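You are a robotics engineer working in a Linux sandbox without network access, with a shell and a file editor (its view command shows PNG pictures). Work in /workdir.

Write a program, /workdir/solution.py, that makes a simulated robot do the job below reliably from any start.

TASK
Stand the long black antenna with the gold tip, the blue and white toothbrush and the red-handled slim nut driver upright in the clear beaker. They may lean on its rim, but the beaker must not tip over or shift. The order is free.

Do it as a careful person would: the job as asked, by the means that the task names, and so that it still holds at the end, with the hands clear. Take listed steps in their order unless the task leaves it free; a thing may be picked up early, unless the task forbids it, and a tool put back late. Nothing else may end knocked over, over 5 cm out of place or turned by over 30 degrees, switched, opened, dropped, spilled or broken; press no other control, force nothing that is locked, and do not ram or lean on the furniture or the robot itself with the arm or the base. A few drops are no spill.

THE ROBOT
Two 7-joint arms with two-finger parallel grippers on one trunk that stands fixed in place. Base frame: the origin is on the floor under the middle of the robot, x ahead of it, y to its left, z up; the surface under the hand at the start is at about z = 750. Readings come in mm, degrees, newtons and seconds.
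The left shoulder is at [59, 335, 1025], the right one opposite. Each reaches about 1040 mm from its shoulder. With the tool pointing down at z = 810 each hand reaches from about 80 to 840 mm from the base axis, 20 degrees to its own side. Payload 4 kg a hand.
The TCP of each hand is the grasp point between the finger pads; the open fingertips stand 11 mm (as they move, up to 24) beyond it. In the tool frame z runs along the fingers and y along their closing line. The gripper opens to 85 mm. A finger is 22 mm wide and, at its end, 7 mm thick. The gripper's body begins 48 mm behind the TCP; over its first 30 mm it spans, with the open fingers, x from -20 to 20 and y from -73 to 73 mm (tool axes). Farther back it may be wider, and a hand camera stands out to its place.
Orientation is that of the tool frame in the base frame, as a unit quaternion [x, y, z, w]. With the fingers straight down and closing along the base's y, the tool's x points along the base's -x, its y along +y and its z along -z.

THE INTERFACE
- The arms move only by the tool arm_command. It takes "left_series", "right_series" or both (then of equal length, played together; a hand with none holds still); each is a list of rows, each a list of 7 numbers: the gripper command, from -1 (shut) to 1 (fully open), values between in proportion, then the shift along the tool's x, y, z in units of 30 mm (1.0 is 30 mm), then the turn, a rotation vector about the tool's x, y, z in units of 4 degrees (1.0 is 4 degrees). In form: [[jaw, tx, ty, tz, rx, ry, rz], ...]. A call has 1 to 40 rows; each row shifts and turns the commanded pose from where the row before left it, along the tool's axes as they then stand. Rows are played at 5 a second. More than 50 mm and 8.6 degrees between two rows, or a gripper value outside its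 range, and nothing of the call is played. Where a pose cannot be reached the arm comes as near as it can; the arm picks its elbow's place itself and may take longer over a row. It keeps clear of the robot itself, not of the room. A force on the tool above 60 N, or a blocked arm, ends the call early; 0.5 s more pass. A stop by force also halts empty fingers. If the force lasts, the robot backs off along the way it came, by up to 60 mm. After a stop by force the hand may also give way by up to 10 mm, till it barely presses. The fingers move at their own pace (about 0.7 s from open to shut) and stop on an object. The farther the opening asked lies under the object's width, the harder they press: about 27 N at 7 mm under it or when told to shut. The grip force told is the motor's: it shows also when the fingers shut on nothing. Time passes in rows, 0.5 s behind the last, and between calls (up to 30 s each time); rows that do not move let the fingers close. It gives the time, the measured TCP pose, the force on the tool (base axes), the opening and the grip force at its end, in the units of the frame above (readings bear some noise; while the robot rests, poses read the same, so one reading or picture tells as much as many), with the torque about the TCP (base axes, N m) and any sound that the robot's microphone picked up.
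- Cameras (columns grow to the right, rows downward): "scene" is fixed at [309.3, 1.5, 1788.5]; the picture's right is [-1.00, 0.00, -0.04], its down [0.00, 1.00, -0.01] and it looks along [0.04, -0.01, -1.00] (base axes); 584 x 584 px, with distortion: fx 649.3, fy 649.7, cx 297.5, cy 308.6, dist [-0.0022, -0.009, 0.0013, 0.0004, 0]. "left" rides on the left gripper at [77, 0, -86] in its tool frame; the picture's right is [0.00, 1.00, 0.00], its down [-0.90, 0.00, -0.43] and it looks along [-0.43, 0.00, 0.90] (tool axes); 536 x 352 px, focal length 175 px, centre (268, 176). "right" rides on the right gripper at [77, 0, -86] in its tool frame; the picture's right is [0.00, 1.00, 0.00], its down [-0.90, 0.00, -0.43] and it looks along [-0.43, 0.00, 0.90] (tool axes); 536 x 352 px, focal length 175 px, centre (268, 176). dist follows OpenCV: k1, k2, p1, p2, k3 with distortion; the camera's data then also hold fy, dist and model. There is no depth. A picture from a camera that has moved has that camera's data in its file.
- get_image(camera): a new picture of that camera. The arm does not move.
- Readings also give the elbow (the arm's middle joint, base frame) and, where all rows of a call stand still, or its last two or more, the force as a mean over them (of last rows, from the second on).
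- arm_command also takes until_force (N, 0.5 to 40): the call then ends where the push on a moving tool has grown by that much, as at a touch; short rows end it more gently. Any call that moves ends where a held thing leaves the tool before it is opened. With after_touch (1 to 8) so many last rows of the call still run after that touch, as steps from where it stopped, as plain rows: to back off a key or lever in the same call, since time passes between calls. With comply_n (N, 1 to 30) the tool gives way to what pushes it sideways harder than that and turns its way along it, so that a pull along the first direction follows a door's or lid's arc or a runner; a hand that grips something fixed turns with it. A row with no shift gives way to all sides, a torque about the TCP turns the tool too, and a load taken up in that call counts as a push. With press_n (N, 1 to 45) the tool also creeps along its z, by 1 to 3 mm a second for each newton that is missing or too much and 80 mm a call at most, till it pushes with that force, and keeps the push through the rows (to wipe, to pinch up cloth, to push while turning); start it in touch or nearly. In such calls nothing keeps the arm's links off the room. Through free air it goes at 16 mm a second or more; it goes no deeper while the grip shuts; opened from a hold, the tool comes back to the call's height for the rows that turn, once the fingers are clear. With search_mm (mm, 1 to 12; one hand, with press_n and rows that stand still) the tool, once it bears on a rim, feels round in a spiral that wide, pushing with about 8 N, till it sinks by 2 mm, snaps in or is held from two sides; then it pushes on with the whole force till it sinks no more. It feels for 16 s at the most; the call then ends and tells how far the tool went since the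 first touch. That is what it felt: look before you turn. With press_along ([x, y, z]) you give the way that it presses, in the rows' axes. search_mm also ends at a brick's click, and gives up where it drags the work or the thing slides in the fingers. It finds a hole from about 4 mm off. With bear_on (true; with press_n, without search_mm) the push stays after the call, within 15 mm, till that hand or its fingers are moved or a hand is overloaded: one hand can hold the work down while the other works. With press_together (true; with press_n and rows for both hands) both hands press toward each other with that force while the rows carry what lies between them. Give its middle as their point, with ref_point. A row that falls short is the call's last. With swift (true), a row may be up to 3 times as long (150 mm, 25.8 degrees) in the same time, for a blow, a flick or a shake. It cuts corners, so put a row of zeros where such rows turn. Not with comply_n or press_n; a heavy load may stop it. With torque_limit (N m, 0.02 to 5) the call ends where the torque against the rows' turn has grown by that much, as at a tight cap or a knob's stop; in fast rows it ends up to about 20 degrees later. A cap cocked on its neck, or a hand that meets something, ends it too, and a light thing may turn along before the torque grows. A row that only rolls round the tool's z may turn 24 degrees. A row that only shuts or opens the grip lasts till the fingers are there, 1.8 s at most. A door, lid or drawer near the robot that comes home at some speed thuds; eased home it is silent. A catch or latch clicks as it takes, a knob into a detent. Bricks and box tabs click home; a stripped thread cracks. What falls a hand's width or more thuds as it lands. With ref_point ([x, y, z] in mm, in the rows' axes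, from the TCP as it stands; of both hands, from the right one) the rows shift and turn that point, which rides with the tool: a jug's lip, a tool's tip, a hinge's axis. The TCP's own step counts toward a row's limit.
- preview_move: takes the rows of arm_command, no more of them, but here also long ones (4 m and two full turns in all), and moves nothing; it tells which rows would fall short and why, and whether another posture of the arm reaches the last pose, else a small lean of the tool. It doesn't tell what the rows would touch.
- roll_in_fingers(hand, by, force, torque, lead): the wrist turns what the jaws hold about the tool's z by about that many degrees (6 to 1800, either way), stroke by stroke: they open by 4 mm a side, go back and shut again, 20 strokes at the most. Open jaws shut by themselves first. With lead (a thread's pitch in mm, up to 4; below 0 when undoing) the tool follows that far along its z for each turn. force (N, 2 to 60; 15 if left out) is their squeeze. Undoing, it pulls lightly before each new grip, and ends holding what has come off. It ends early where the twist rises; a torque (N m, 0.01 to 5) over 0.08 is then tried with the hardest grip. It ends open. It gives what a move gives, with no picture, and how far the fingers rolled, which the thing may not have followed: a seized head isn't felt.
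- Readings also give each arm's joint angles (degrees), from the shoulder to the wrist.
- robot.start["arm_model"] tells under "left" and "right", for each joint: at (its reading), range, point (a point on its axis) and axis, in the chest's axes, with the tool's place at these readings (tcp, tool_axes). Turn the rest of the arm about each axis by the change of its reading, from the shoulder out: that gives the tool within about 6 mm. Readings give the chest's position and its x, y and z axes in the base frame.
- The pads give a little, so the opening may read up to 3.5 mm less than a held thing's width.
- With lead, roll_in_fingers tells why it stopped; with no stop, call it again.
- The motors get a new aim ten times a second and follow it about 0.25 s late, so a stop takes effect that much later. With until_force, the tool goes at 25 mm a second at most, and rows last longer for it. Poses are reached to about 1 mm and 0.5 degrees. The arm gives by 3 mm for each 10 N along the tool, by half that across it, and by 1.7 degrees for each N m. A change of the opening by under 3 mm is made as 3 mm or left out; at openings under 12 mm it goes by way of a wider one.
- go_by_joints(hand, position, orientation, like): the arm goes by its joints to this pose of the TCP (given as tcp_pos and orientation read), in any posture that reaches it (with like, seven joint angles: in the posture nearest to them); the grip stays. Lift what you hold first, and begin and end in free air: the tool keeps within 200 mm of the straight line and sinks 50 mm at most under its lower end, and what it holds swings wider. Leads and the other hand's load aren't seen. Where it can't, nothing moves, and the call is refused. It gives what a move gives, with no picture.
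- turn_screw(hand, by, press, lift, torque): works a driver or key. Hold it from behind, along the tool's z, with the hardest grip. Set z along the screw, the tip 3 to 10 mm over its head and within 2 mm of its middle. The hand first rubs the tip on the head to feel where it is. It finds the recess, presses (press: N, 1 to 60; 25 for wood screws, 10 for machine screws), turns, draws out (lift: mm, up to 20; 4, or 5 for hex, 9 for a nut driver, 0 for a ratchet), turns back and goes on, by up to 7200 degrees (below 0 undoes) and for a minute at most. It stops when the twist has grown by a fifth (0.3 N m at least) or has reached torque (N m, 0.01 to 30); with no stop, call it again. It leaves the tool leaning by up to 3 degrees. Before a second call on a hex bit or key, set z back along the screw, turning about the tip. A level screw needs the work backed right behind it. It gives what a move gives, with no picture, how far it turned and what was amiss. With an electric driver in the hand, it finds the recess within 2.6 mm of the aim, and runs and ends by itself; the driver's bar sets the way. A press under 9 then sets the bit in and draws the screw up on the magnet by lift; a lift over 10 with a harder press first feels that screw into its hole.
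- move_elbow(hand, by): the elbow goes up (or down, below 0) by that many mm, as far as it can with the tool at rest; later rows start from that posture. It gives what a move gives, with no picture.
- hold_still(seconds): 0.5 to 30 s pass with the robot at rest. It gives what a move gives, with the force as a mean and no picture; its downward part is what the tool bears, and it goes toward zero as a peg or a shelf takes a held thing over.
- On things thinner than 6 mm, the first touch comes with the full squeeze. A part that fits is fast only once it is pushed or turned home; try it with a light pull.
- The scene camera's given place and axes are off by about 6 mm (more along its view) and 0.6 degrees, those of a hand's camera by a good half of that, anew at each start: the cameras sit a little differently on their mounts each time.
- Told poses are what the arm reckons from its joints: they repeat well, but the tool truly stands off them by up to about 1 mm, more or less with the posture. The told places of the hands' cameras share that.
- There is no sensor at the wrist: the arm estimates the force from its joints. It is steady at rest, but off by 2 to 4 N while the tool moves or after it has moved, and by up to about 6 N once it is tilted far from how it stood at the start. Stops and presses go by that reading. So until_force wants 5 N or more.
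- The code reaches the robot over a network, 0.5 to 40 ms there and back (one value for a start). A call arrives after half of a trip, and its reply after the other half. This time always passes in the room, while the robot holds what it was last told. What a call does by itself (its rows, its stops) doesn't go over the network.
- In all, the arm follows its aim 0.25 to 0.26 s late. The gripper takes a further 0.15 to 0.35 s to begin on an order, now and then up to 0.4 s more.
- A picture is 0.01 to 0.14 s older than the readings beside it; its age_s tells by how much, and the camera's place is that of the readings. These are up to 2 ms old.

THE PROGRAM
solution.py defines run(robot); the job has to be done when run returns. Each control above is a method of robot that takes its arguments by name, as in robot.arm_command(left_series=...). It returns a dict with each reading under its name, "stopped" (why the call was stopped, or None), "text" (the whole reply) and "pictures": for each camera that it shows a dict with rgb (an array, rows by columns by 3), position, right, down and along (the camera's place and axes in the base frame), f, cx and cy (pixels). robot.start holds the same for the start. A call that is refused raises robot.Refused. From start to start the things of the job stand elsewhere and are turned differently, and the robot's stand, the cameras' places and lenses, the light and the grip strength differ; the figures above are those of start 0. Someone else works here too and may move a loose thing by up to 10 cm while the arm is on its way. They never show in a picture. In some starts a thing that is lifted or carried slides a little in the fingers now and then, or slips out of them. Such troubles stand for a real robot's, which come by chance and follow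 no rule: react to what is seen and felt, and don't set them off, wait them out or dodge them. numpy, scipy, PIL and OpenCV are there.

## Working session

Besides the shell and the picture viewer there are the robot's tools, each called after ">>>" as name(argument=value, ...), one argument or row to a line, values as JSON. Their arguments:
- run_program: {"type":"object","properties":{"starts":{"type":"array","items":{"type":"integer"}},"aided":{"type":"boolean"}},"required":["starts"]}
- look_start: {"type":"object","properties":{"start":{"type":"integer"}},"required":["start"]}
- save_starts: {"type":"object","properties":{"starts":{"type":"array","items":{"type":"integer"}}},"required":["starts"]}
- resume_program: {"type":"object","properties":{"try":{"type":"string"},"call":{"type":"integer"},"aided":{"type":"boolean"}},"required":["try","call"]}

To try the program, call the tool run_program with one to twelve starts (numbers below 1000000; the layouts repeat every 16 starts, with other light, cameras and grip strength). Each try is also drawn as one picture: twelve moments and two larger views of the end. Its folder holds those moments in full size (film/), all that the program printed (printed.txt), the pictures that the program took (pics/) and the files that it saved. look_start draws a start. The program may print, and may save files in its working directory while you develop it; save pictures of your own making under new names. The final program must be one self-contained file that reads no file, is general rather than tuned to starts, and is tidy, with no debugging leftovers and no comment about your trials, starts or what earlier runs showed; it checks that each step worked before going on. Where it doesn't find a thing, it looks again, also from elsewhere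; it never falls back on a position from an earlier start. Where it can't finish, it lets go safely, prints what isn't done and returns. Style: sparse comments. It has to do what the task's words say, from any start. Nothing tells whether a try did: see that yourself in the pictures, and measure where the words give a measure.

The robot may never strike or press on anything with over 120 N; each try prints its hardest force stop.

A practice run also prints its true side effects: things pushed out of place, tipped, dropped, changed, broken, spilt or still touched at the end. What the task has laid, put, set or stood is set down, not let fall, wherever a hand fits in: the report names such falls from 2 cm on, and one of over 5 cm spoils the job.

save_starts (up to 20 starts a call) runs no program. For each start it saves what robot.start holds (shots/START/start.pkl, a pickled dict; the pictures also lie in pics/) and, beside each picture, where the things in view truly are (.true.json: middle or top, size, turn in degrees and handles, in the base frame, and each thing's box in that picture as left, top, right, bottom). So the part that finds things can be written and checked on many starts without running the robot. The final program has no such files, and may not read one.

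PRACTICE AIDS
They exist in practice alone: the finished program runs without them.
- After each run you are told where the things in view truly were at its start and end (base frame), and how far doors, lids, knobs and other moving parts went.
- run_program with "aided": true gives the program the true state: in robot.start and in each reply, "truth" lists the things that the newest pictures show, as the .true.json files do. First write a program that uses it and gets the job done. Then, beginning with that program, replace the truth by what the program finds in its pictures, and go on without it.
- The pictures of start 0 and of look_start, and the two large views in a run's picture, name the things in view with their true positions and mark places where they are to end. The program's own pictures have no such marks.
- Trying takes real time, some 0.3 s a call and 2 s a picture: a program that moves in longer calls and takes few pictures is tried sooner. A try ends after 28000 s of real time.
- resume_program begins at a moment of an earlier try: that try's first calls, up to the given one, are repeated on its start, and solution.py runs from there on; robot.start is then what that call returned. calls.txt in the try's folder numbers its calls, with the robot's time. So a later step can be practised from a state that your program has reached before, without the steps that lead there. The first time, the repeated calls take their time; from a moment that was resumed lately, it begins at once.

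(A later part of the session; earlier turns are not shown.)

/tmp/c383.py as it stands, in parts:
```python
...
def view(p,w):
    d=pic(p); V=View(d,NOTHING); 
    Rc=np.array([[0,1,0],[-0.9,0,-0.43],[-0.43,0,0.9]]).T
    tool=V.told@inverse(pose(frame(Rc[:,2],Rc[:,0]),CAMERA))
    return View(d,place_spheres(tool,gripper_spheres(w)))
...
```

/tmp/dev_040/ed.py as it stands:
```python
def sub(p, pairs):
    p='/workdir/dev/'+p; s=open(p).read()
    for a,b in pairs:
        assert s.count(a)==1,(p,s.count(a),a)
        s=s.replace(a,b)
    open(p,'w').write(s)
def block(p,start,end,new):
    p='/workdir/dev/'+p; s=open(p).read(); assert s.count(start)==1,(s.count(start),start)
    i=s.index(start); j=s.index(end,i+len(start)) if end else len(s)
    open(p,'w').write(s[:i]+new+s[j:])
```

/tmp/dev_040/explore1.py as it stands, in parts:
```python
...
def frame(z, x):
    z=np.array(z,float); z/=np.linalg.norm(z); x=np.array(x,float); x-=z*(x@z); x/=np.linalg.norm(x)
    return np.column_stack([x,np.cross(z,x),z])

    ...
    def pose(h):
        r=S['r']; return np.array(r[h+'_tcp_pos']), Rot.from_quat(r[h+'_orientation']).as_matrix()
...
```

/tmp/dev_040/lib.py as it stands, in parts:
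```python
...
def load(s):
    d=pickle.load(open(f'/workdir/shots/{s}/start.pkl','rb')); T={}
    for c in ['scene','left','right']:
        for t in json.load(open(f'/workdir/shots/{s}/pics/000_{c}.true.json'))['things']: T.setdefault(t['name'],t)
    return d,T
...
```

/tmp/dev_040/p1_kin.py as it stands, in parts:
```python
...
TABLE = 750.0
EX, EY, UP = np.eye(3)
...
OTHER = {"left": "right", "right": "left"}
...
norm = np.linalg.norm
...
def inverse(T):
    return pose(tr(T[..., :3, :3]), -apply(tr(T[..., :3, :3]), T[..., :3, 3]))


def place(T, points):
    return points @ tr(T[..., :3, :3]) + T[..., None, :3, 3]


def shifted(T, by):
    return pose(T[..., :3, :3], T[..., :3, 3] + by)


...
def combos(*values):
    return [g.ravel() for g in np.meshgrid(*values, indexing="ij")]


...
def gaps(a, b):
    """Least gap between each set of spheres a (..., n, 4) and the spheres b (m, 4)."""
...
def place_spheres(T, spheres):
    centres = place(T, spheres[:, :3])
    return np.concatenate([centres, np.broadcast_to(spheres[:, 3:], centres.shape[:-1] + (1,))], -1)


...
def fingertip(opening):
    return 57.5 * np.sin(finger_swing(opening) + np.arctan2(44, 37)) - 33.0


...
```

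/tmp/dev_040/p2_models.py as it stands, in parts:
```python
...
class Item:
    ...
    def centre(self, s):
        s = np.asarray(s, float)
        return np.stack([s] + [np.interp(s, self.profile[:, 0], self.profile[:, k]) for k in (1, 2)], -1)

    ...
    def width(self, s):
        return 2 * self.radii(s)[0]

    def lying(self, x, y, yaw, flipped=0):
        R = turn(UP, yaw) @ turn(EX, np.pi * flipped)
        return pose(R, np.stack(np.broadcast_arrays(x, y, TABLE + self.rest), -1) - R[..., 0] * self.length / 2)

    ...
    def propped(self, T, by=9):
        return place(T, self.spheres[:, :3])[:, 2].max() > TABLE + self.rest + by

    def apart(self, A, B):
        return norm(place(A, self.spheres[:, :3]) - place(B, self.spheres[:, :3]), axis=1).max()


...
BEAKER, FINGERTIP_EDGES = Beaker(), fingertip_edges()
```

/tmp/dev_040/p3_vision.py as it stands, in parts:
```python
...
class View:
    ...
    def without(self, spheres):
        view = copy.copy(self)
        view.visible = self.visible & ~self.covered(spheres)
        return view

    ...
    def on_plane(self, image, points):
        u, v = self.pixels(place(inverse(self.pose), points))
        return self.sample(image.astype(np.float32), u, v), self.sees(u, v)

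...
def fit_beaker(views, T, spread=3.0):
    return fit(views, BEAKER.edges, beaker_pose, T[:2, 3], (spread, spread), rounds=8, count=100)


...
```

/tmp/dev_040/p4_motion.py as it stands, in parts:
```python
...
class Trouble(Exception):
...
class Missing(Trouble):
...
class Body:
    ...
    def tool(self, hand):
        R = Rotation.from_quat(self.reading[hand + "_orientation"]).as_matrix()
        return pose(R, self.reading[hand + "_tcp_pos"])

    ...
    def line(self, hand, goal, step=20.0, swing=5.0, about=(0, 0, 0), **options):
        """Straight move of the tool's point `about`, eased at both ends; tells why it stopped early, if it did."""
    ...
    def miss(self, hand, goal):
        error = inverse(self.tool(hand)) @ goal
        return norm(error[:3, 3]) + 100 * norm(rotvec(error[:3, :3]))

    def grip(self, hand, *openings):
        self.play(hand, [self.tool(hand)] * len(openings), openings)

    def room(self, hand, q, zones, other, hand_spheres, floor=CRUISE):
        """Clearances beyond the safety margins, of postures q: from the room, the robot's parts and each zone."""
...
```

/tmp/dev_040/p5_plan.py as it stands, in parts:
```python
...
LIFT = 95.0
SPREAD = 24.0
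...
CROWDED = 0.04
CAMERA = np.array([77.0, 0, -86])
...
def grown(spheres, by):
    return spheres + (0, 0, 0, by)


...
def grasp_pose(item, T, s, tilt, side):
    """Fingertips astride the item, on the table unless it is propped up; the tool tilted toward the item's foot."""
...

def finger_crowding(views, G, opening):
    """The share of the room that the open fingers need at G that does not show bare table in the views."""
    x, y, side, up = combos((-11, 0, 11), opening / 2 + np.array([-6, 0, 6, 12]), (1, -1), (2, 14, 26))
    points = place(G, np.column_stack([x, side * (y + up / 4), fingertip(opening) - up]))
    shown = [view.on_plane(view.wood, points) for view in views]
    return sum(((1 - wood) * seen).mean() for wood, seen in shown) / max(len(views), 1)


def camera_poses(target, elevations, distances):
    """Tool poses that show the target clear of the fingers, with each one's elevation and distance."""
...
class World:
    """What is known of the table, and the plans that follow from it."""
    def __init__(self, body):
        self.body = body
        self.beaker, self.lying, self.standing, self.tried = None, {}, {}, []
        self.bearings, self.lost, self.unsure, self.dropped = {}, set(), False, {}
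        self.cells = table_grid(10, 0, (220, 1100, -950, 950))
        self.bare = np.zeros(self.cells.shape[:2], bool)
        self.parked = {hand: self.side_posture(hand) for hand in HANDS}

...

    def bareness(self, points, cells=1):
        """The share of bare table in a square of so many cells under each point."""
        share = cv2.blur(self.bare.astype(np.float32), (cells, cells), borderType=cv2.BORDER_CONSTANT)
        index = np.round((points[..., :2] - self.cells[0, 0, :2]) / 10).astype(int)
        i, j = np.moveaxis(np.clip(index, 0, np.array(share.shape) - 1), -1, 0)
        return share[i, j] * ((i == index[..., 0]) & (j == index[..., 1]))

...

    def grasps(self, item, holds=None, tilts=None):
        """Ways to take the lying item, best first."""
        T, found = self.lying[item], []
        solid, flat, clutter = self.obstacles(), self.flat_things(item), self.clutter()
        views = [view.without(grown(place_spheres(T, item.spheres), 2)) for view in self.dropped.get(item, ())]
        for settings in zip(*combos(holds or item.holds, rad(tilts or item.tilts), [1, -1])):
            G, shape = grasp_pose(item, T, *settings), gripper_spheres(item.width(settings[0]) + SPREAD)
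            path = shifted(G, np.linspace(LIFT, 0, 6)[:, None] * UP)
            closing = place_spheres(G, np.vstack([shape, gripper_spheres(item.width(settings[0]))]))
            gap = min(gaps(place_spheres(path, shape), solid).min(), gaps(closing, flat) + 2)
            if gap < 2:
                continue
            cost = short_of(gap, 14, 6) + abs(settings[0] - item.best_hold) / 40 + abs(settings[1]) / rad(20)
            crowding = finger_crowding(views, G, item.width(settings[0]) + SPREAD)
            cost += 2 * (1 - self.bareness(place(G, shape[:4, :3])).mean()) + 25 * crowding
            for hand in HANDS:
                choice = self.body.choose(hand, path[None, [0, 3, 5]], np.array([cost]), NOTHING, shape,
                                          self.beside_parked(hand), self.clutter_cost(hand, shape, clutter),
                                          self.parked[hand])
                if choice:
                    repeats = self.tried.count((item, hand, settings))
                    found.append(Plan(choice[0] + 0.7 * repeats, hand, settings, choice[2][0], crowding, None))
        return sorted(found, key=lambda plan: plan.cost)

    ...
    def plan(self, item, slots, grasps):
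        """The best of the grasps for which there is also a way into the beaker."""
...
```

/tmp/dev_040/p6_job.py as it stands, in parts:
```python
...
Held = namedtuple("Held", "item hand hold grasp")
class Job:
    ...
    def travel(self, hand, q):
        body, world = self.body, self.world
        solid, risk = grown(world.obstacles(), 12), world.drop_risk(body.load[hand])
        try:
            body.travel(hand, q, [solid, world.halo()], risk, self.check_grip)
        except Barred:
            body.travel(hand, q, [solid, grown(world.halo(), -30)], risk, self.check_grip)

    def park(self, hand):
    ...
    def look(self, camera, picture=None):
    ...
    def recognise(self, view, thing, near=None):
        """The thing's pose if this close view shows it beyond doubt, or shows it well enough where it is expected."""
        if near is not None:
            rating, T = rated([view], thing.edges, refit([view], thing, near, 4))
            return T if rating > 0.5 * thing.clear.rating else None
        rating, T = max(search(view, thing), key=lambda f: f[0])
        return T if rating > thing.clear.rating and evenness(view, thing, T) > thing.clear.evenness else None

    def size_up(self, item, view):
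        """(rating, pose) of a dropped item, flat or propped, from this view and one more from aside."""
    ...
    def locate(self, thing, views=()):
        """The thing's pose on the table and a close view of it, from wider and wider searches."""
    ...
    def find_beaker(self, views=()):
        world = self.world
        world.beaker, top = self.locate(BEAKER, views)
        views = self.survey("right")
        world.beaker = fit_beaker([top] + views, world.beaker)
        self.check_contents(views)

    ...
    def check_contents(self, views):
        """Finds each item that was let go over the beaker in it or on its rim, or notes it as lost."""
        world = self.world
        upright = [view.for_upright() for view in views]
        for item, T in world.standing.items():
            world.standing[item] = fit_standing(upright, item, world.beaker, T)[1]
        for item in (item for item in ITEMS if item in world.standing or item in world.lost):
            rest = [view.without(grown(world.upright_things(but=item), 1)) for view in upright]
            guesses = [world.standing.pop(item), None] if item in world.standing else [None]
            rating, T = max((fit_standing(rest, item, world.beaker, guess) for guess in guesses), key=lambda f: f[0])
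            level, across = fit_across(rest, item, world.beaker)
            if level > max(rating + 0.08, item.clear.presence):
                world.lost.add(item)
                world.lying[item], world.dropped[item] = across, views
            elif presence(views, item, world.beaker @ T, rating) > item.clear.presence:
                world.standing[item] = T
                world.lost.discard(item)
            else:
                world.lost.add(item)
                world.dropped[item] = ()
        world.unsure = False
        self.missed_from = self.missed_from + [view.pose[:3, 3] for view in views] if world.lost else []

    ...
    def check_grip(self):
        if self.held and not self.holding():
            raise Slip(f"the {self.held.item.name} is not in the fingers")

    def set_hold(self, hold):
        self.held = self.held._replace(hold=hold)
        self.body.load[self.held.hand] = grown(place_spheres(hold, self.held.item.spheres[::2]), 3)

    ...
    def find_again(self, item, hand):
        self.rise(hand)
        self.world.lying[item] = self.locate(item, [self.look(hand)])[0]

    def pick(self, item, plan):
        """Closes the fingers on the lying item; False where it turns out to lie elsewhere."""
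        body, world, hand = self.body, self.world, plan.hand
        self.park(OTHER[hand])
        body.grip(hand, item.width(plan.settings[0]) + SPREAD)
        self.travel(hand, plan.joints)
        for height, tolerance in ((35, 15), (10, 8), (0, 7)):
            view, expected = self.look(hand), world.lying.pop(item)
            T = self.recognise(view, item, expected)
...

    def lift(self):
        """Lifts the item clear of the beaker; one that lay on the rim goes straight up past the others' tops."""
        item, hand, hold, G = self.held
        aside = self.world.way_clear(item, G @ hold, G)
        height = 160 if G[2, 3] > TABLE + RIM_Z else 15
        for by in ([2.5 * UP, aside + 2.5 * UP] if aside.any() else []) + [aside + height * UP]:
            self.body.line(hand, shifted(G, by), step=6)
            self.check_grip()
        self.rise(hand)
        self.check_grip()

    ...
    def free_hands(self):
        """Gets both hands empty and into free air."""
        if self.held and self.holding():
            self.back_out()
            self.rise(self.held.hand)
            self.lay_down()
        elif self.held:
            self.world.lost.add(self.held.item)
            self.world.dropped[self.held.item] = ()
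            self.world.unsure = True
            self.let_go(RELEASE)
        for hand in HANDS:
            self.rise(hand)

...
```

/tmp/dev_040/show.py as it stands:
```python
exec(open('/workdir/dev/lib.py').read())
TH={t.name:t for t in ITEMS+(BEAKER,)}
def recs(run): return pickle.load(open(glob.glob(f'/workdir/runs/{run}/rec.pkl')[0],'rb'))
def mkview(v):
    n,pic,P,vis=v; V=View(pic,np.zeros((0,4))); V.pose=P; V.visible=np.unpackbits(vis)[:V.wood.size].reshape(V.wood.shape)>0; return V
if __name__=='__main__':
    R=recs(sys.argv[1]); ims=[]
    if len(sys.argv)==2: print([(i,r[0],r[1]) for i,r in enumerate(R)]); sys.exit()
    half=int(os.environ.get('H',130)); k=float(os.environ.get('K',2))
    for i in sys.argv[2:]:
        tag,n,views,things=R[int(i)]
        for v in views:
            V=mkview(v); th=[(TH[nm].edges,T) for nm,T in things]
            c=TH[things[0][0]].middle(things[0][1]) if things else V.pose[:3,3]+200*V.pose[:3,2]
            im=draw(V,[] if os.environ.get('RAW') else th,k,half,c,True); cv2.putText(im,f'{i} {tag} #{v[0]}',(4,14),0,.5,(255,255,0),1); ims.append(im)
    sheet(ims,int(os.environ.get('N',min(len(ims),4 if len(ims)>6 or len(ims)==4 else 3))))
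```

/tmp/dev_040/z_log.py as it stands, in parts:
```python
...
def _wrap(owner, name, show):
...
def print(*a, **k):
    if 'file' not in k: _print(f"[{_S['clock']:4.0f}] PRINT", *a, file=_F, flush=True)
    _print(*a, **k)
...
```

View /workdir/pics/a.png

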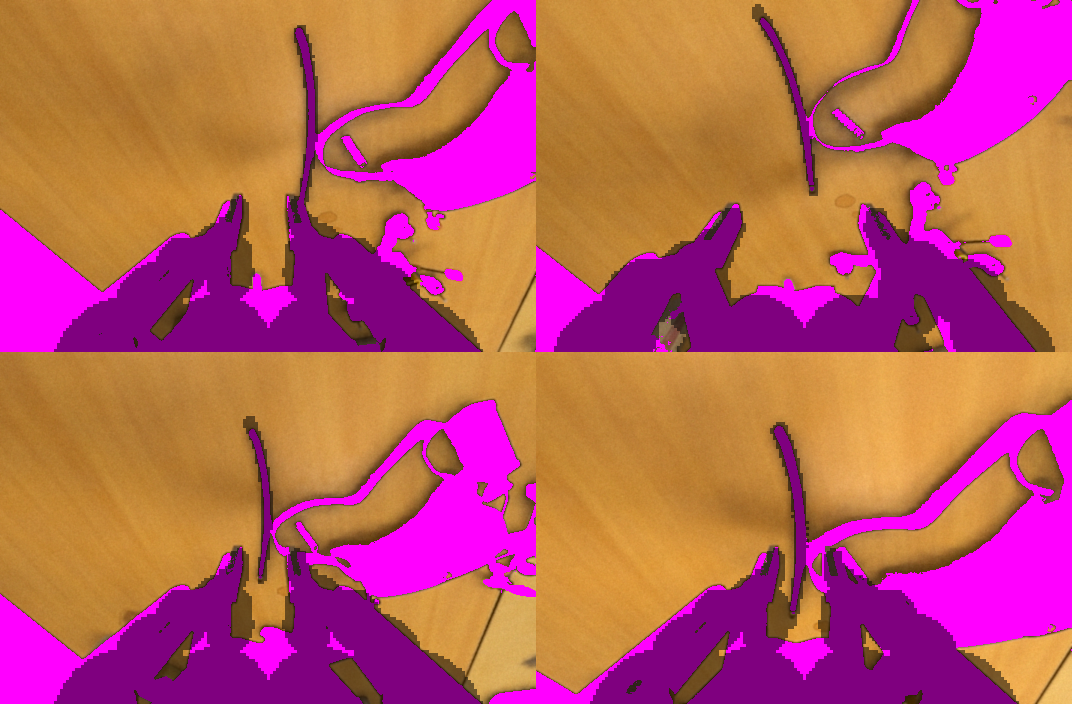

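```bash
cd /workdir/dev; cp -r /workdir/dev /tmp/dev_041; cat > /tmp/e1.py <<'EOF'
exec(open('/workdir/dev/ed.py').read())
sub('p5_plan.py',[
("""        self.bearings, self.lost, self.unsure, self.dropped = {}, set(), False, {}
""","""        self.bearings, self.lost, self.unsure, self.dropped = {}, set(), False, set()
        self.close_views, self.bumps = {}, []
"""),
("""def finger_crowding(views, G, opening):
    \"\"\"The share of the room that the open fingers need at G that does not show bare table in the views.\"\"\"
    x, y, side, up = combos((-11, 0, 11), opening / 2 + np.array([-6, 0, 6, 12]), (1, -1), (2, 14, 26))
    points = place(G, np.column_stack([x, side * (y + up / 4), fingertip(opening) - up]))
    shown = [view.on_plane(view.wood, points) for view in views]
    return sum(((1 - wood) * seen).mean() for wood, seen in shown) / max(len(views), 1)


""",""),
("""    def grasps(self, item, holds=None, tilts=None):
""","""    def note_close(self, item, T, views):
        self.close_views[item] = [view.without(grown(place_spheres(T, item.spheres), 2)) for view in views]

    def crowding(self, item, G, opening):
        \"\"\"The share of the open fingers' room at G that does not show bare table; more where they bumped before.\"\"\"
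        x, y, side, up = combos((-11, 0, 11), opening / 2 + np.array([-6, 0, 6, 12]), (1, -1), (2, 14, 26))
        points = place(G, np.column_stack([x, side * (y + up / 4), fingertip(opening) - up]))
        shown = [view.on_plane(view.wood, points) for view in self.close_views[item]]
        bumps = sum(norm(G[:2, 3] - bump) < 16 for bump in self.bumps)
        return np.mean([(1 - wood) * seen for wood, seen in shown]) + 0.1 * bumps

    def grasps(self, item, holds=None, tilts=None):
"""),
("""        views = [view.without(grown(place_spheres(T, item.spheres), 2)) for view in self.dropped.get(item, ())]
""",""),
("finger_crowding(views, G, item.width(settings[0]) + SPREAD)","self.crowding(item, G, item.width(settings[0]) + SPREAD)"),
])
EOF
grep -n "locate(" p*.py; sed -n 95,145p p6_job.py
```

```text
p6_job.py:119:    def locate(self, thing, views=()):
p6_job.py:169:        world.beaker, top = self.locate(BEAKER, views)
p6_job.py:233:        self.world.lying[item] = self.locate(item, [self.look(hand)])[0]
p6_job.py:415:            world.lying[item] = self.locate(item)[0]
p6_job.py:464:                world.lying[item] = self.locate(item, views)[0]

    def size_up(self, item, view):
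        """(rating, pose) of a dropped item, flat or propped, from this view and one more from aside."""
        rating, flat = max(search(view, item), key=lambda f: f[0])
        if rating < 0.5 * item.clear.rating:
            return 0, flat
        spot = item.middle(flat)

        def cost(tools):
            along = unit(place(tools, CAMERA[None])[:, 0] - spot) @ flat[:3, 0]
            points = place(flat, item.spheres[::3, :3])
            return 4 * along ** 2 + self.world.sight_cost(tools, points, self.world.obstacles())

        aside = self.inspect(spot, (50, 60), cost=cost)
        if not aside:
            return rating * (self.recognise(view, item) is not None), flat
        views = [view, aside]
        rating, T = fit_resting(views, item, flat)
        flat = fit_lying(views, item, flat)
        if not item.propped(T) or agreement(views, item.edges, flat) > rating - 0.06:
            rating, T = max(rating, agreement(views, item.edges, flat)), flat
        self.world.dropped[item] = views
        return rating, T

    def locate(self, thing, views=()):
        """The thing's pose on the table and a close view of it, from wider and wider searches."""
        dismissed, dropped = [], self.world.dropped
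        for group in self.overviews(views):
            for rating, T in leads(group, thing)[:3]:
                spot = thing.middle(T)
                if rating < 0.17 or sum(norm(spot - p) < 30 for p in dismissed) > 1:
                    continue
                for _ in range(3):
                    again = any(norm(spot - p) < 30 for p in dismissed)
                    view = self.inspect(spot, (60, 75, 90)) if again else self.inspect(spot)
                    T = view and self.recognise(view, thing)
                    if view and (thing in dropped or (dropped and again and thing is not BEAKER)):
                        rating, resting = self.size_up(thing, view)
                        if rating > (0.5 if T is not None else 0.8) * thing.clear.rating:
                            return resting, view
                    if T is None:
                        break
                    if norm(thing.middle(T) - spot) < 30:
                        return T, view
                    spot = thing.middle(T)
                dismissed.append(spot)
        raise Missing(f"the {thing.name} was not found")

    def survey(self, first):
        """Two views of the beaker and what stands in it, across each other."""
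        world, views = self.world, []
```

```bash
cd /workdir/dev; cat > /tmp/e1.py <<'EOF'
exec(open('/workdir/dev/ed.py').read())
sub('p5_plan.py',[
("""        self.bearings, self.lost, self.unsure, self.dropped = {}, set(), False, {}
""","""        self.bearings, self.lost, self.unsure, self.dropped = {}, set(), False, set()
        self.close_views, self.bumps = {}, []
"""),
("""def finger_crowding(views, G, opening):
    \"\"\"The share of the room that the open fingers need at G that does not show bare table in the views.\"\"\"
    x, y, side, up = combos((-11, 0, 11), opening / 2 + np.array([-6, 0, 6, 12]), (1, -1), (2, 14, 26))
    points = place(G, np.column_stack([x, side * (y + up / 4), fingertip(opening) - up]))
    shown = [view.on_plane(view.wood, points) for view in views]
    return sum(((1 - wood) * seen).mean() for wood, seen in shown) / max(len(views), 1)


""",""),
("""    def bareness(self, points, cells=1):
""","""    def note_lying(self, item, T, views):
        self.lying[item] = T
        self.close_views[item] = [view.without(grown(place_spheres(T, item.spheres), 2)) for view in views]

    def note_lost(self, item):
        self.lost.add(item)
        self.dropped.add(item)

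    def bareness(self, points, cells=1):
"""),
("""    def grasps(self, item, holds=None, tilts=None):
""","""    def crowding(self, item, G, opening):
        \"\"\"The share of the open fingers' room at G that does not show bare table; more where they bumped before.\"\"\"
        x, y, side, up = combos((-11, 0, 11), opening / 2 + np.array([-6, 0, 6, 12]), (1, -1), (2, 14, 26))
        points = place(G, np.column_stack([x, side * (y + up / 4), fingertip(opening) - up]))
        shown = [view.on_plane(view.wood, points) for view in self.close_views[item]]
        bumps = sum(norm(G[:2, 3] - bump) < 16 for bump in self.bumps)
        return np.mean([(1 - wood) * seen for wood, seen in shown]) + 0.1 * bumps

    def grasps(self, item, holds=None, tilts=None):
"""),
("""        views = [view.without(grown(place_spheres(T, item.spheres), 2)) for view in self.dropped.get(item, ())]
""",""),
("finger_crowding(views, G, item.width(settings[0]) + SPREAD)","self.crowding(item, G, item.width(settings[0]) + SPREAD)"),
])
sub('p6_job.py',[
("""(rating, pose) of a dropped item, flat""","""(rating, pose, views) of a dropped item, flat"""),
("            return 0, flat\n","            return 0, flat, [view]\n"),
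("is not None), flat\n","is not None), flat, [view]\n"),
("""        self.world.dropped[item] = views
        return rating, T
""","""        return rating, T, views
"""),
("and a close view of it, from wider","and close views of it, from wider"),
("""                        rating, resting = self.size_up(thing, view)
""","""                        rating, resting, close = self.size_up(thing, view)
"""),
("return resting, view\n","return resting, close\n"),
("                        return T, view\n","                        return T, [view]\n"),
("""        raise Missing(f"the {thing.name} was not found")
""","""        raise Missing(f"the {thing.name} was not found")

    def find(self, item, views=()):
        self.world.note_lying(item, *self.locate(item, views))
"""),
("world.beaker, top = self.locate(BEAKER, views)","world.beaker, close = self.locate(BEAKER, views)"),
("fit_beaker([top] + views, world.beaker)","fit_beaker(close + views, world.beaker)"),
("""                world.lost.add(item)
                world.lying[item], world.dropped[item] = across, views
""","""                world.note_lost(item)
                world.note_lying(item, across, views)
"""),
("""                world.lost.add(item)
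                world.dropped[item] = ()
""","""                world.note_lost(item)
"""),
("        self.world.lying[item] = self.locate(item, [self.look(hand)])[0]\n","        self.find(item, [self.look(hand)])\n"),
("            world.lying[item] = self.locate(item)[0]\n","            self.find(item)\n"),
("                world.lying[item] = self.locate(item, views)[0]\n","                self.find(item, views)\n"),
("""            self.world.lost.add(self.held.item)
            self.world.dropped[self.held.item] = ()
""","""            self.world.note_lost(self.held.item)
"""),
])
block('p6_job.py','    def pick(self, item, plan):','    def lift(self):','''    def descend(self, item, plan):
        """Brings the open fingers down astride the item; False where it lies elsewhere or they would lack room."""
        body, world, hand = self.body, self.world, plan.hand
        for height, tolerance in ((35, 15), (10, 8), (0, 7)):
            view, expected = self.look(hand), world.lying.pop(item)
            T = self.recognise(view, item, expected)
            if T is None or item.apart(T, expected) > tolerance:
                self.find_again(item, hand)
                return False
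            world.lying[item] = T = T if height else expected
            G = grasp_pose(item, T, *plan.settings)
            if len(world.close_views[item]) < 2:
                world.note_lying(item, T, world.close_views[item] + [view])
                if world.crowding(item, G, body.opening[hand]) > plan.crowding + CROWDED:
                    return False
            # On a cloth or mat the fingertips stay clear of it, so as not to pinch it up.
            covered = plan.crowding > 0.5 and not item.propped(T)
            G = shifted(G, (height or (3.5 if covered else -1.5)) * UP)
            if body.line(hand, G, step=4 if height else 1.5, until_force=8 if height else 6):
                body.line(hand, shifted(body.tool(hand), 0.5 * UP))
                if height or body.tool(hand)[2, 3] > G[2, 3] + 5.5:
                    world.bumps.append(G[:2, 3])
                    del world.lying[item]
                    raise Trouble(f"the fingers landed on something beside the {item.name}")
            elif body.miss(hand, G) > 6:
                raise Trouble(f"the {hand} hand did not get down to the {item.name}")
        return True

    def pick(self, item, plan):
        """Closes the fingers on the lying item; False where that has to be planned afresh."""
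        body, world, hand = self.body, self.world, plan.hand
        self.park(OTHER[hand])
        body.grip(hand, item.width(plan.settings[0]) + SPREAD)
        self.travel(hand, plan.joints)
        if not self.descend(item, plan):
            return False
        T = world.lying.pop(item)
        body.grip(hand, 0)
        world.lost.discard(item)
        G = body.tool(hand)
        hold = inverse(G) @ T
        self.held = Held(item, hand, None, G)
        self.set_hold(shifted(hold, -EY * place(hold, item.centre([plan.settings[0]]))[0, 1]))
        self.check_grip()
        return True

''')
EOF
python /tmp/e1.py; cat >> z_log.py <<'EOF'
def _s_crowd(r, w, it, G, o):
    import sys
    if sys._getframe(2).f_code.co_name == 'descend': return f'{it.name} {r:.3f}'
_wrap(World, 'crowding', _s_crowd)
EOF
cd ..; ./build.sh; python /tmp/un.py; awk 'length>120' dev/p*.py
cat > /tmp/crowd2.py <<'EOF'
import sys; sys.argv=['x']
__name__='m'
exec(open('/workdir/dev/show.py').read())
Rc=np.array([[0,1,0],[-0.9,0,-0.43],[-0.43,0,0.9]]).T
class W: bumps=[]
vals=[]
for d in sorted(glob.glob('/workdir/runs/0[34]*_*/rec.pkl')):
    R=pickle.load(open(d,'rb')); line=[]
    for k,(tag,n,views,things) in enumerate(R):
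        if tag=='recog' and things[0][0]!='beaker':
            it=TH[things[0][0]]; T=things[0][1]
            V=mkview(views[0]); tool=V.told@inverse(pose(frame(Rc[:,2],Rc[:,0]),CAMERA))
            G=shifted(tool,-LIFT*UP)
            if abs(G[2,3]-TABLE-25)>5 or gaps(place_spheres(G,np.array([[0,0,20,0.]])),place_spheres(T,it.spheres))>8: continue
            W.close_views={it:[V.without(grown(place_spheres(T,it.spheres),2))]}
            c=World.crowding(W,it,G,it.width(it.best_hold)+SPREAD); vals.append(c)
            if c>0.03: line.append(f"{k}:{it.name[:3]} {c:.2f}")
    if line: print(d.split('/')[3],' '.join(line))
print(len(vals),np.quantile(vals,[.5,.9,.97]))
EOF
OMP_NUM_THREADS=1 python /tmp/crowd2.py
```

```text
['numpy', 'run']
031_start334 31:too 0.43 32:too 0.15 37:too 0.17
031_start337 20:nut 0.30
032_start339 11:nut 0.25 17:nut 0.28
032_start346 8:nut 0.04
040_start378 8:nut 0.05
330 [0.   0.   0.02]
```

>>> run_program(
  starts=[383,382,394,395,396,397],
)

```text
start 383: the program ran to its end; ended at 1172 s after 514 calls; force stops 0; side effects: none; picture: runs/042_start383/film.png
truly, at the start (base frame, mm): toothbrush middle [486.0, -168.0, 758.0], turned -106.0 degrees; beaker middle [308.0, -47.0, 785.0], turned 121.0 degrees; nut driver middle [368.0, 93.0, 759.0], turned -94.0 degrees; long antenna middle [586.0, 119.0, 755.0], turned -117.0 degrees; sponge middle [340.0, -180.0, 766.0]; third head strap link middle [670.0, 110.0, 762.0], turned to -0.0 degrees (shut -60.0, open 60.0); front right bare motor middle [612.0, -84.0, 771.0], turned to -0.0 degrees (shut 0.0, open 360.0); fourth head strap link middle [691.0, 136.0, 762.0], turned to -0.0 degrees (shut -60.0, open 60.0); second head strap link middle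 [683.0, 81.0, 762.0], turned to -0.0 degrees (shut -60.0, open 60.0); fifth head strap link middle [726.0, 143.0, 762.0], turned to -0.0 degrees (shut -60.0, open 60.0); spiral cable wrap middle [708.0, 98.0, 756.0], turned 112.0 degrees; first head strap link middle [709.0, 66.0, 762.0], turned to -0.0 degrees (shut -60.0, open 60.0); cleaning dish middle [340.0, -330.0, 763.0], turned 180.0 degrees; front left bare motor middle [663.0, -242.0, 771.0], turned to 0.0 degrees (shut 0.0, open 360.0); sixth head strap link middle [758.0, 138.0, 762.0], turned to -0.0 degrees (shut -60.0, open 60.0); bare quadcopter middle [716.0, -138.0, 780.0], turned -162.0 degrees
truly, at the end (base frame, mm): toothbrush middle [290.0, -16.0, 841.0], turned 136.0 degrees; beaker middle [308.0, -47.0, 785.0], turned 121.0 degrees; nut driver middle [304.0, -58.0, 831.0], turned -32.0 degrees; long antenna middle [353.0, -41.0, 854.0], turned -164.0 degrees; alcohol bottle middle [440.0, -700.0, 824.0], turned 150.0 degrees; pliers middle [372.0, -480.0, 758.0], turned -100.0 degrees; dish cloth middle [399.0, 720.0, 751.0], its own corners [[534.0, 881.0, 751.0], [240.0, 854.0, 752.0], [262.0, 561.0, 751.0], [560.0, 583.0, 752.0]], 100% lying open; cleaning dish middle [340.0, -330.0, 763.0], turned 180.0 degrees; third right small parts cabinet drawer middle [354.0, -955.0, 852.0], slid to 0.0 (shut 0.0, open 125.0); insulating tape middle [580.0, -680.0, 759.0], turned 180.0 degrees
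truly, parts that move: third head strap link turns from -60 (shut) to 60 (open) degrees: -0 at the start, -0 to -0 on the way, -0 at the end; front right bare motor turns from 0 (shut) to 360 (open) degrees: -0 at the start, -0 to -0 on the way, -0 at the end; fourth head strap link turns from -60 (shut) to 60 (open) degrees: -0 at the start, -0 to -0 on the way, -0 at the end; second head strap link turns from -60 (shut) to 60 (open) degrees: -0 at the start, -0 to -0 on the way, -0 at the end; fifth head strap link turns from -60 (shut) to 60 (open) degrees: -0 at the start, -0 to -0 on the way, -0 at the end; first head strap link turns from -60 (shut) to 60 (open) degrees: -0 at the start, -0 to -0 on the way, -0 at the end; front left bare motor turns from 0 (shut) to 360 (open) degrees: 0 at the start, 0 to 0 on the way, 0 at the end; sixth head strap link turns from -60 (shut) to 60 (open) degrees: -0 at the start, -0 to -0 on the way, -0 at the end
Setback: the nut driver is not in the fingers
Setback: the nut driver is not in the fingers
Setback: the antenna is not in the fingers
Setback: the toothbrush is not in the fingers
All three stand in the beaker.

start 382: the program ran to its end; ended at 566 s after 240 calls; force stops 0; side effects: none; picture: runs/042_start382/film.png
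truly, at the start (base frame, mm): toothbrush middle [435.0, -207.0, 758.0], turned 64.0 degrees; beaker middle [281.0, -243.0, 785.0], turned 23.0 degrees; nut driver middle [618.0, 43.0, 759.0], turned -145.0 degrees; long antenna middle [358.0, 29.0, 755.0], turned 10.0 degrees; sponge middle [340.0, -380.0, 766.0]; front right bare motor middle [612.0, -284.0, 771.0], turned to -0.0 degrees (shut 0.0, open 360.0); fourth head strap link middle [691.0, -64.0, 762.0], turned to -0.0 degrees (shut -60.0, open 60.0); third head strap link middle [670.0, -90.0, 762.0], turned to -0.0 degrees (shut -60.0, open 60.0); front left bare motor middle [663.0, -442.0, 771.0], turned to 0.0 degrees (shut 0.0, open 360.0); fifth head strap link middle [726.0, -57.0, 762.0], turned to -0.0 degrees (shut -60.0, open 60.0); cleaning dish middle [340.0, -530.0, 763.0], turned 180.0 degrees; second head strap link middle [683.0, -119.0, 762.0], turned to -0.0 degrees (shut -60.0, open 60.0); bare quadcopter middle [715.0, -338.0, 780.0], turned -162.0 degrees; spiral cable wrap middle [708.0, -102.0, 756.0], turned 112.0 degrees; sixth head strap link middle [758.0, -62.0, 762.0], turned to -0.0 degrees (shut -60.0, open 60.0); first head strap link middle [709.0, -134.0, 762.0], turned to -0.0 degrees (shut -60.0, open 60.0)
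truly, at the end (base frame, mm): toothbrush middle [271.0, -209.0, 841.0], turned 114.0 degrees; beaker middle [281.0, -243.0, 785.0], turned 23.0 degrees; nut driver middle [276.0, -257.0, 831.0], turned 140.0 degrees; long antenna middle [325.0, -254.0, 855.0], turned 179.0 degrees; cleaning dish middle [340.0, -530.0, 763.0], turned 180.0 degrees; pliers middle [372.0, -680.0, 758.0], turned -100.0 degrees; dish cloth middle [399.0, 520.0, 751.0], its own corners [[534.0, 681.0, 751.0], [240.0, 654.0, 752.0], [262.0, 361.0, 751.0], [560.0, 383.0, 752.0]], 100% lying open; sponge middle [340.0, -380.0, 766.0]; lid middle [440.0, -900.0, 893.0], turned 150.0 degrees; alcohol bottle middle [440.0, -900.0, 824.0], turned 150.0 degrees
truly, parts that move: front right bare motor turns from 0 (shut) to 360 (open) degrees: -0 at the start, -0 to -0 on the way, -0 at the end; fourth head strap link turns from -60 (shut) to 60 (open) degrees: -0 at the start, -0 to -0 on the way, -0 at the end; third head strap link turns from -60 (shut) to 60 (open) degrees: -0 at the start, -0 to -0 on the way, -0 at the end; front left bare motor turns from 0 (shut) to 360 (open) degrees: 0 at the start, 0 to 0 on the way, 0 at the end; fifth head strap link turns from -60 (shut) to 60 (open) degrees: -0 at the start, -0 to -0 on the way, -0 at the end; second head strap link turns from -60 (shut) to 60 (open) degrees: -0 at the start, -0 to -0 on the way, -0 at the end; sixth head strap link turns from -60 (shut) to 60 (open) degrees: -0 at the start, -0 to -0 on the way, -0 at the end; first head strap link turns from -60 (shut) to 60 (open) degrees: -0 at the start, -0 to -0 on the way, -0 at the end
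All three stand in the beaker.

start 394: the program ran to its end; ended at 476 s after 200 calls; force stops 0; side effects: none; picture: runs/042_start394/film.png
truly, at the start (base frame, mm): toothbrush middle [529.0, 109.0, 758.0], turned 83.0 degrees; beaker middle [421.0, -62.0, 785.0], turned 50.0 degrees; nut driver middle [396.0, 260.0, 759.0], turned -95.0 degrees; long antenna middle [306.0, 175.0, 755.0], turned -84.0 degrees; third head strap link middle [670.0, -90.0, 762.0], turned to -0.0 degrees (shut -60.0, open 60.0); second head strap link middle [683.0, -119.0, 762.0], turned to -0.0 degrees (shut -60.0, open 60.0); fourth head strap link middle [691.0, -64.0, 762.0], turned to -0.0 degrees (shut -60.0, open 60.0); front right bare motor middle [612.0, -284.0, 771.0], turned to -0.0 degrees (shut 0.0, open 360.0); first head strap link middle [709.0, -134.0, 762.0], turned to -0.0 degrees (shut -60.0, open 60.0); spiral cable wrap middle [708.0, -102.0, 756.0], turned 112.0 degrees; dish cloth middle [399.0, 520.0, 751.0], its own corners [[534.0, 681.0, 751.0], [240.0, 654.0, 752.0], [262.0, 361.0, 751.0], [560.0, 383.0, 752.0]], 100% lying open; fifth head strap link middle [726.0, -57.0, 762.0], turned to -0.0 degrees (shut -60.0, open 60.0); sponge middle [340.0, -380.0, 766.0]; sixth head strap link middle [758.0, -62.0, 762.0], turned to -0.0 degrees (shut -60.0, open 60.0); rear right bare motor middle [754.0, -238.0, 771.0], turned to -0.0 degrees (shut 0.0, open 360.0)
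truly, at the end (base frame, mm): toothbrush middle [454.0, -65.0, 837.0], turned 9.0 degrees; beaker middle [421.0, -62.0, 785.0], turned 50.0 degrees; nut driver middle [413.0, -53.0, 831.0], turned 154.0 degrees; long antenna middle [391.0, -97.0, 855.0], turned 55.0 degrees; cleaning dish middle [340.0, -530.0, 763.0], turned 180.0 degrees; pliers middle [372.0, -680.0, 758.0], turned -100.0 degrees; dish cloth middle [399.0, 520.0, 751.0], its own corners [[534.0, 681.0, 751.0], [240.0, 654.0, 752.0], [262.0, 361.0, 751.0], [560.0, 383.0, 752.0]], 100% lying open; sponge middle [340.0, -380.0, 766.0]
truly, parts that move: third head strap link turns from -60 (shut) to 60 (open) degrees: -0 at the start, -0 to -0 on the way, -0 at the end; second head strap link turns from -60 (shut) to 60 (open) degrees: -0 at the start, -0 to -0 on the way, -0 at the end; fourth head strap link turns from -60 (shut) to 60 (open) degrees: -0 at the start, -0 to -0 on the way, -0 at the end; front right bare motor turns from 0 (shut) to 360 (open) degrees: -0 at the start, -0 to -0 on the way, -0 at the end; first head strap link turns from -60 (shut) to 60 (open) degrees: -0 at the start, -0 to -0 on the way, -0 at the end; fifth head strap link turns from -60 (shut) to 60 (open) degrees: -0 at the start, -0 to -0 on the way, -0 at the end; sixth head strap link turns from -60 (shut) to 60 (open) degrees: -0 at the start, -0 to -0 on the way, -0 at the end; rear right bare motor turns from 0 (shut) to 360 (open) degrees: -0 at the start, -0 to -0 on the way, -0 at the end
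All three stand in the beaker.

start 395: the program ran to its end; ended at 510 s after 208 calls; force stops 0; side effects: none; picture: runs/042_start395/film.png
truly, at the start (base frame, mm): toothbrush middle [317.0, 36.0, 758.0], turned 92.0 degrees; beaker middle [517.0, -248.0, 785.0], turned 3.0 degrees; nut driver middle [446.0, 210.0, 759.0], turned -121.0 degrees; long antenna middle [511.0, -2.0, 755.0], turned -132.0 degrees; front right bare motor middle [662.0, -334.0, 771.0], turned to -0.0 degrees (shut 0.0, open 360.0); third head strap link middle [720.0, -140.0, 762.0], turned to -0.0 degrees (shut -60.0, open 60.0); second head strap link middle [733.0, -169.0, 762.0], turned to -0.0 degrees (shut -60.0, open 60.0); sponge middle [390.0, -430.0, 766.0]; fourth head strap link middle [741.0, -114.0, 762.0], turned to -0.0 degrees (shut -60.0, open 60.0); first head strap link middle [759.0, -184.0, 762.0], turned to -0.0 degrees (shut -60.0, open 60.0); spiral cable wrap middle [758.0, -152.0, 756.0], turned 112.0 degrees; fifth head strap link middle [776.0, -107.0, 762.0], turned to -0.0 degrees (shut -60.0, open 60.0); rear right bare motor middle [804.0, -288.0, 771.0], turned to -0.0 degrees (shut 0.0, open 360.0); bare quadcopter middle [765.0, -388.0, 780.0], turned -162.0 degrees; sixth head strap link middle [808.0, -112.0, 762.0], turned to -0.0 degrees (shut -60.0, open 60.0); front left bare motor middle [713.0, -492.0, 771.0], turned to 0.0 degrees (shut 0.0, open 360.0)
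truly, at the end (base frame, mm): toothbrush middle [491.0, -226.0, 843.0], turned 134.0 degrees; beaker middle [517.0, -248.0, 785.0], turned 3.0 degrees; nut driver middle [523.0, -261.0, 831.0], turned 89.0 degrees; long antenna middle [562.0, -244.0, 854.0], turned 178.0 degrees; cleaning dish middle [390.0, -580.0, 763.0], turned 180.0 degrees; sponge middle [390.0, -430.0, 766.0]; pliers middle [422.0, -730.0, 758.0], turned -100.0 degrees; dish cloth middle [449.0, 470.0, 751.0], its own corners [[584.0, 631.0, 751.0], [290.0, 604.0, 752.0], [312.0, 311.0, 751.0], [610.0, 333.0, 752.0]], 100% lying open
truly, parts that move: front right bare motor turns from 0 (shut) to 360 (open) degrees: -0 at the start, -0 to -0 on the way, -0 at the end; third head strap link turns from -60 (shut) to 60 (open) degrees: -0 at the start, -0 to -0 on the way, -0 at the end; second head strap link turns from -60 (shut) to 60 (open) degrees: -0 at the start, -0 to -0 on the way, -0 at the end; fourth head strap link turns from -60 (shut) to 60 (open) degrees: -0 at the start, -0 to -0 on the way, -0 at the end; first head strap link turns from -60 (shut) to 60 (open) degrees: -0 at the start, -0 to -0 on the way, -0 at the end; fifth head strap link turns from -60 (shut) to 60 (open) degrees: -0 at the start, -0 to -0 on the way, -0 at the end; rear right bare motor turns from 0 (shut) to 360 (open) degrees: -0 at the start, -0 to -0 on the way, -0 at the end; sixth head strap link turns from -60 (shut) to 60 (open) degrees: -0 at the start, -0 to -0 on the way, -0 at the end
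All three stand in the beaker.

start 396: the program ran to its end; ended at 524 s after 227 calls; force stops 0; side effects: none; picture: runs/042_start396/film.png
truly, at the start (base frame, mm): toothbrush middle [538.0, -105.0, 758.0], turned 123.0 degrees; beaker middle [388.0, -222.0, 785.0], turned 117.0 degrees; nut driver middle [257.0, 188.0, 759.0], turned -26.0 degrees; long antenna middle [622.0, 144.0, 755.0], turned -27.0 degrees; front right bare motor middle [612.0, -284.0, 771.0], turned to -0.0 degrees (shut 0.0, open 360.0); second head strap link middle [683.0, -119.0, 762.0], turned to -0.0 degrees (shut -60.0, open 60.0); third head strap link middle [670.0, -90.0, 762.0], turned to -0.0 degrees (shut -60.0, open 60.0); first head strap link middle [709.0, -134.0, 762.0], turned to -0.0 degrees (shut -60.0, open 60.0); fourth head strap link middle [691.0, -64.0, 762.0], turned to -0.0 degrees (shut -60.0, open 60.0); spiral cable wrap middle [708.0, -102.0, 756.0], turned 112.0 degrees; rear right bare motor middle [754.0, -238.0, 771.0], turned to -0.0 degrees (shut 0.0, open 360.0); fifth head strap link middle [726.0, -57.0, 762.0], turned to -0.0 degrees (shut -60.0, open 60.0); bare quadcopter middle [715.0, -338.0, 780.0], turned -162.0 degrees; sponge middle [340.0, -380.0, 766.0]; sixth head strap link middle [758.0, -62.0, 762.0], turned to -0.0 degrees (shut -60.0, open 60.0); front left bare motor middle [663.0, -442.0, 771.0], turned to 0.0 degrees (shut 0.0, open 360.0)
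truly, at the end (base frame, mm): toothbrush middle [365.0, -195.0, 840.0], turned 142.0 degrees; beaker middle [388.0, -222.0, 785.0], turned 117.0 degrees; nut driver middle [388.0, -234.0, 831.0], turned 88.0 degrees; long antenna middle [434.0, -215.0, 854.0], turned -166.0 degrees; cleaning dish middle [340.0, -530.0, 763.0], turned 180.0 degrees; pliers middle [372.0, -680.0, 758.0], turned -100.0 degrees; dish cloth middle [399.0, 520.0, 751.0], its own corners [[534.0, 681.0, 751.0], [240.0, 654.0, 752.0], [262.0, 361.0, 751.0], [560.0, 383.0, 752.0]], 100% lying open; sponge middle [340.0, -380.0, 766.0]
truly, parts that move: front right bare motor turns from 0 (shut) to 360 (open) degrees: -0 at the start, -0 to -0 on the way, -0 at the end; second head strap link turns from -60 (shut) to 60 (open) degrees: -0 at the start, -0 to -0 on the way, -0 at the end; third head strap link turns from -60 (shut) to 60 (open) degrees: -0 at the start, -0 to -0 on the way, -0 at the end; first head strap link turns from -60 (shut) to 60 (open) degrees: -0 at the start, -0 to -0 on the way, -0 at the end; fourth head strap link turns from -60 (shut) to 60 (open) degrees: -0 at the start, -0 to -0 on the way, -0 at the end; rear right bare motor turns from 0 (shut) to 360 (open) degrees: -0 at the start, -0 to -0 on the way, -0 at the end; fifth head strap link turns from -60 (shut) to 60 (open) degrees: -0 at the start, -0 to -0 on the way, -0 at the end; sixth head strap link turns from -60 (shut) to 60 (open) degrees: -0 at the start, -0 to -0 on the way, -0 at the end
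All three stand in the beaker.

start 397: the program ran to its end; ended at 516 s after 227 calls; force stops 0; side effects: none; picture: runs/042_start397/film.png
truly, at the start (base frame, mm): toothbrush middle [588.0, 42.0, 758.0], turned -180.0 degrees; beaker middle [362.0, 16.0, 785.0], turned 75.0 degrees; nut driver middle [375.0, 313.0, 759.0], turned -175.0 degrees; long antenna middle [586.0, 256.0, 755.0], turned -143.0 degrees; dish cloth middle [399.0, 570.0, 751.0], its own corners [[533.0, 731.0, 751.0], [239.0, 704.0, 752.0], [262.0, 411.0, 751.0], [560.0, 434.0, 752.0]], 100% lying open; sponge middle [340.0, -330.0, 766.0]; front right bare motor middle [612.0, -234.0, 771.0], turned to -0.0 degrees (shut 0.0, open 360.0); third head strap link middle [670.0, -39.0, 762.0], turned to -0.0 degrees (shut -60.0, open 60.0); second head strap link middle [683.0, -68.0, 762.0], turned to -0.0 degrees (shut -60.0, open 60.0)
truly, at the end (base frame, mm): toothbrush middle [339.0, 41.0, 843.0], turned 134.0 degrees; beaker middle [362.0, 16.0, 785.0], turned 75.0 degrees; nut driver middle [362.0, 2.0, 831.0], turned -89.0 degrees; long antenna middle [407.0, 22.0, 855.0], turned -171.0 degrees; pliers middle [372.0, -630.0, 758.0], turned -100.0 degrees; cleaning dish middle [340.0, -480.0, 763.0], turned -180.0 degrees; dish cloth middle [399.0, 570.0, 751.0], its own corners [[533.0, 731.0, 751.0], [239.0, 704.0, 752.0], [262.0, 411.0, 751.0], [560.0, 434.0, 752.0]], 100% lying open; sponge middle [340.0, -330.0, 766.0]
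truly, parts that move: front right bare motor turns from 0 (shut) to 360 (open) degrees: -0 at the start, -0 to -0 on the way, -0 at the end; third head strap link turns from -60 (shut) to 60 (open) degrees: -0 at the start, -0 to -0 on the way, -0 at the end; second head strap link turns from -60 (shut) to 60 (open) degrees: -0 at the start, -0 to -0 on the way, -0 at the end; first head strap link turns from -60 (shut) to 60 (open) degrees: -0 at the start, -0 to -0 on the way, -0 at the end; fourth head strap link turns from -60 (shut) to 60 (open) degrees: -0 at the start, -0 to -0 on the way, -0 at the end; front left bare motor turns from 0 (shut) to 360 (open) degrees: 0 at the start, 0 to 0 on the way, 0 at the end; rear right bare motor turns from 0 (shut) to 360 (open) degrees: -0 at the start, -0 to -0 on the way, -0 at the end; fifth head strap link turns from -60 (shut) to 60 (open) degrees: -0 at the start, -0 to -0 on the way, -0 at the end
All three stand in the beaker.
```

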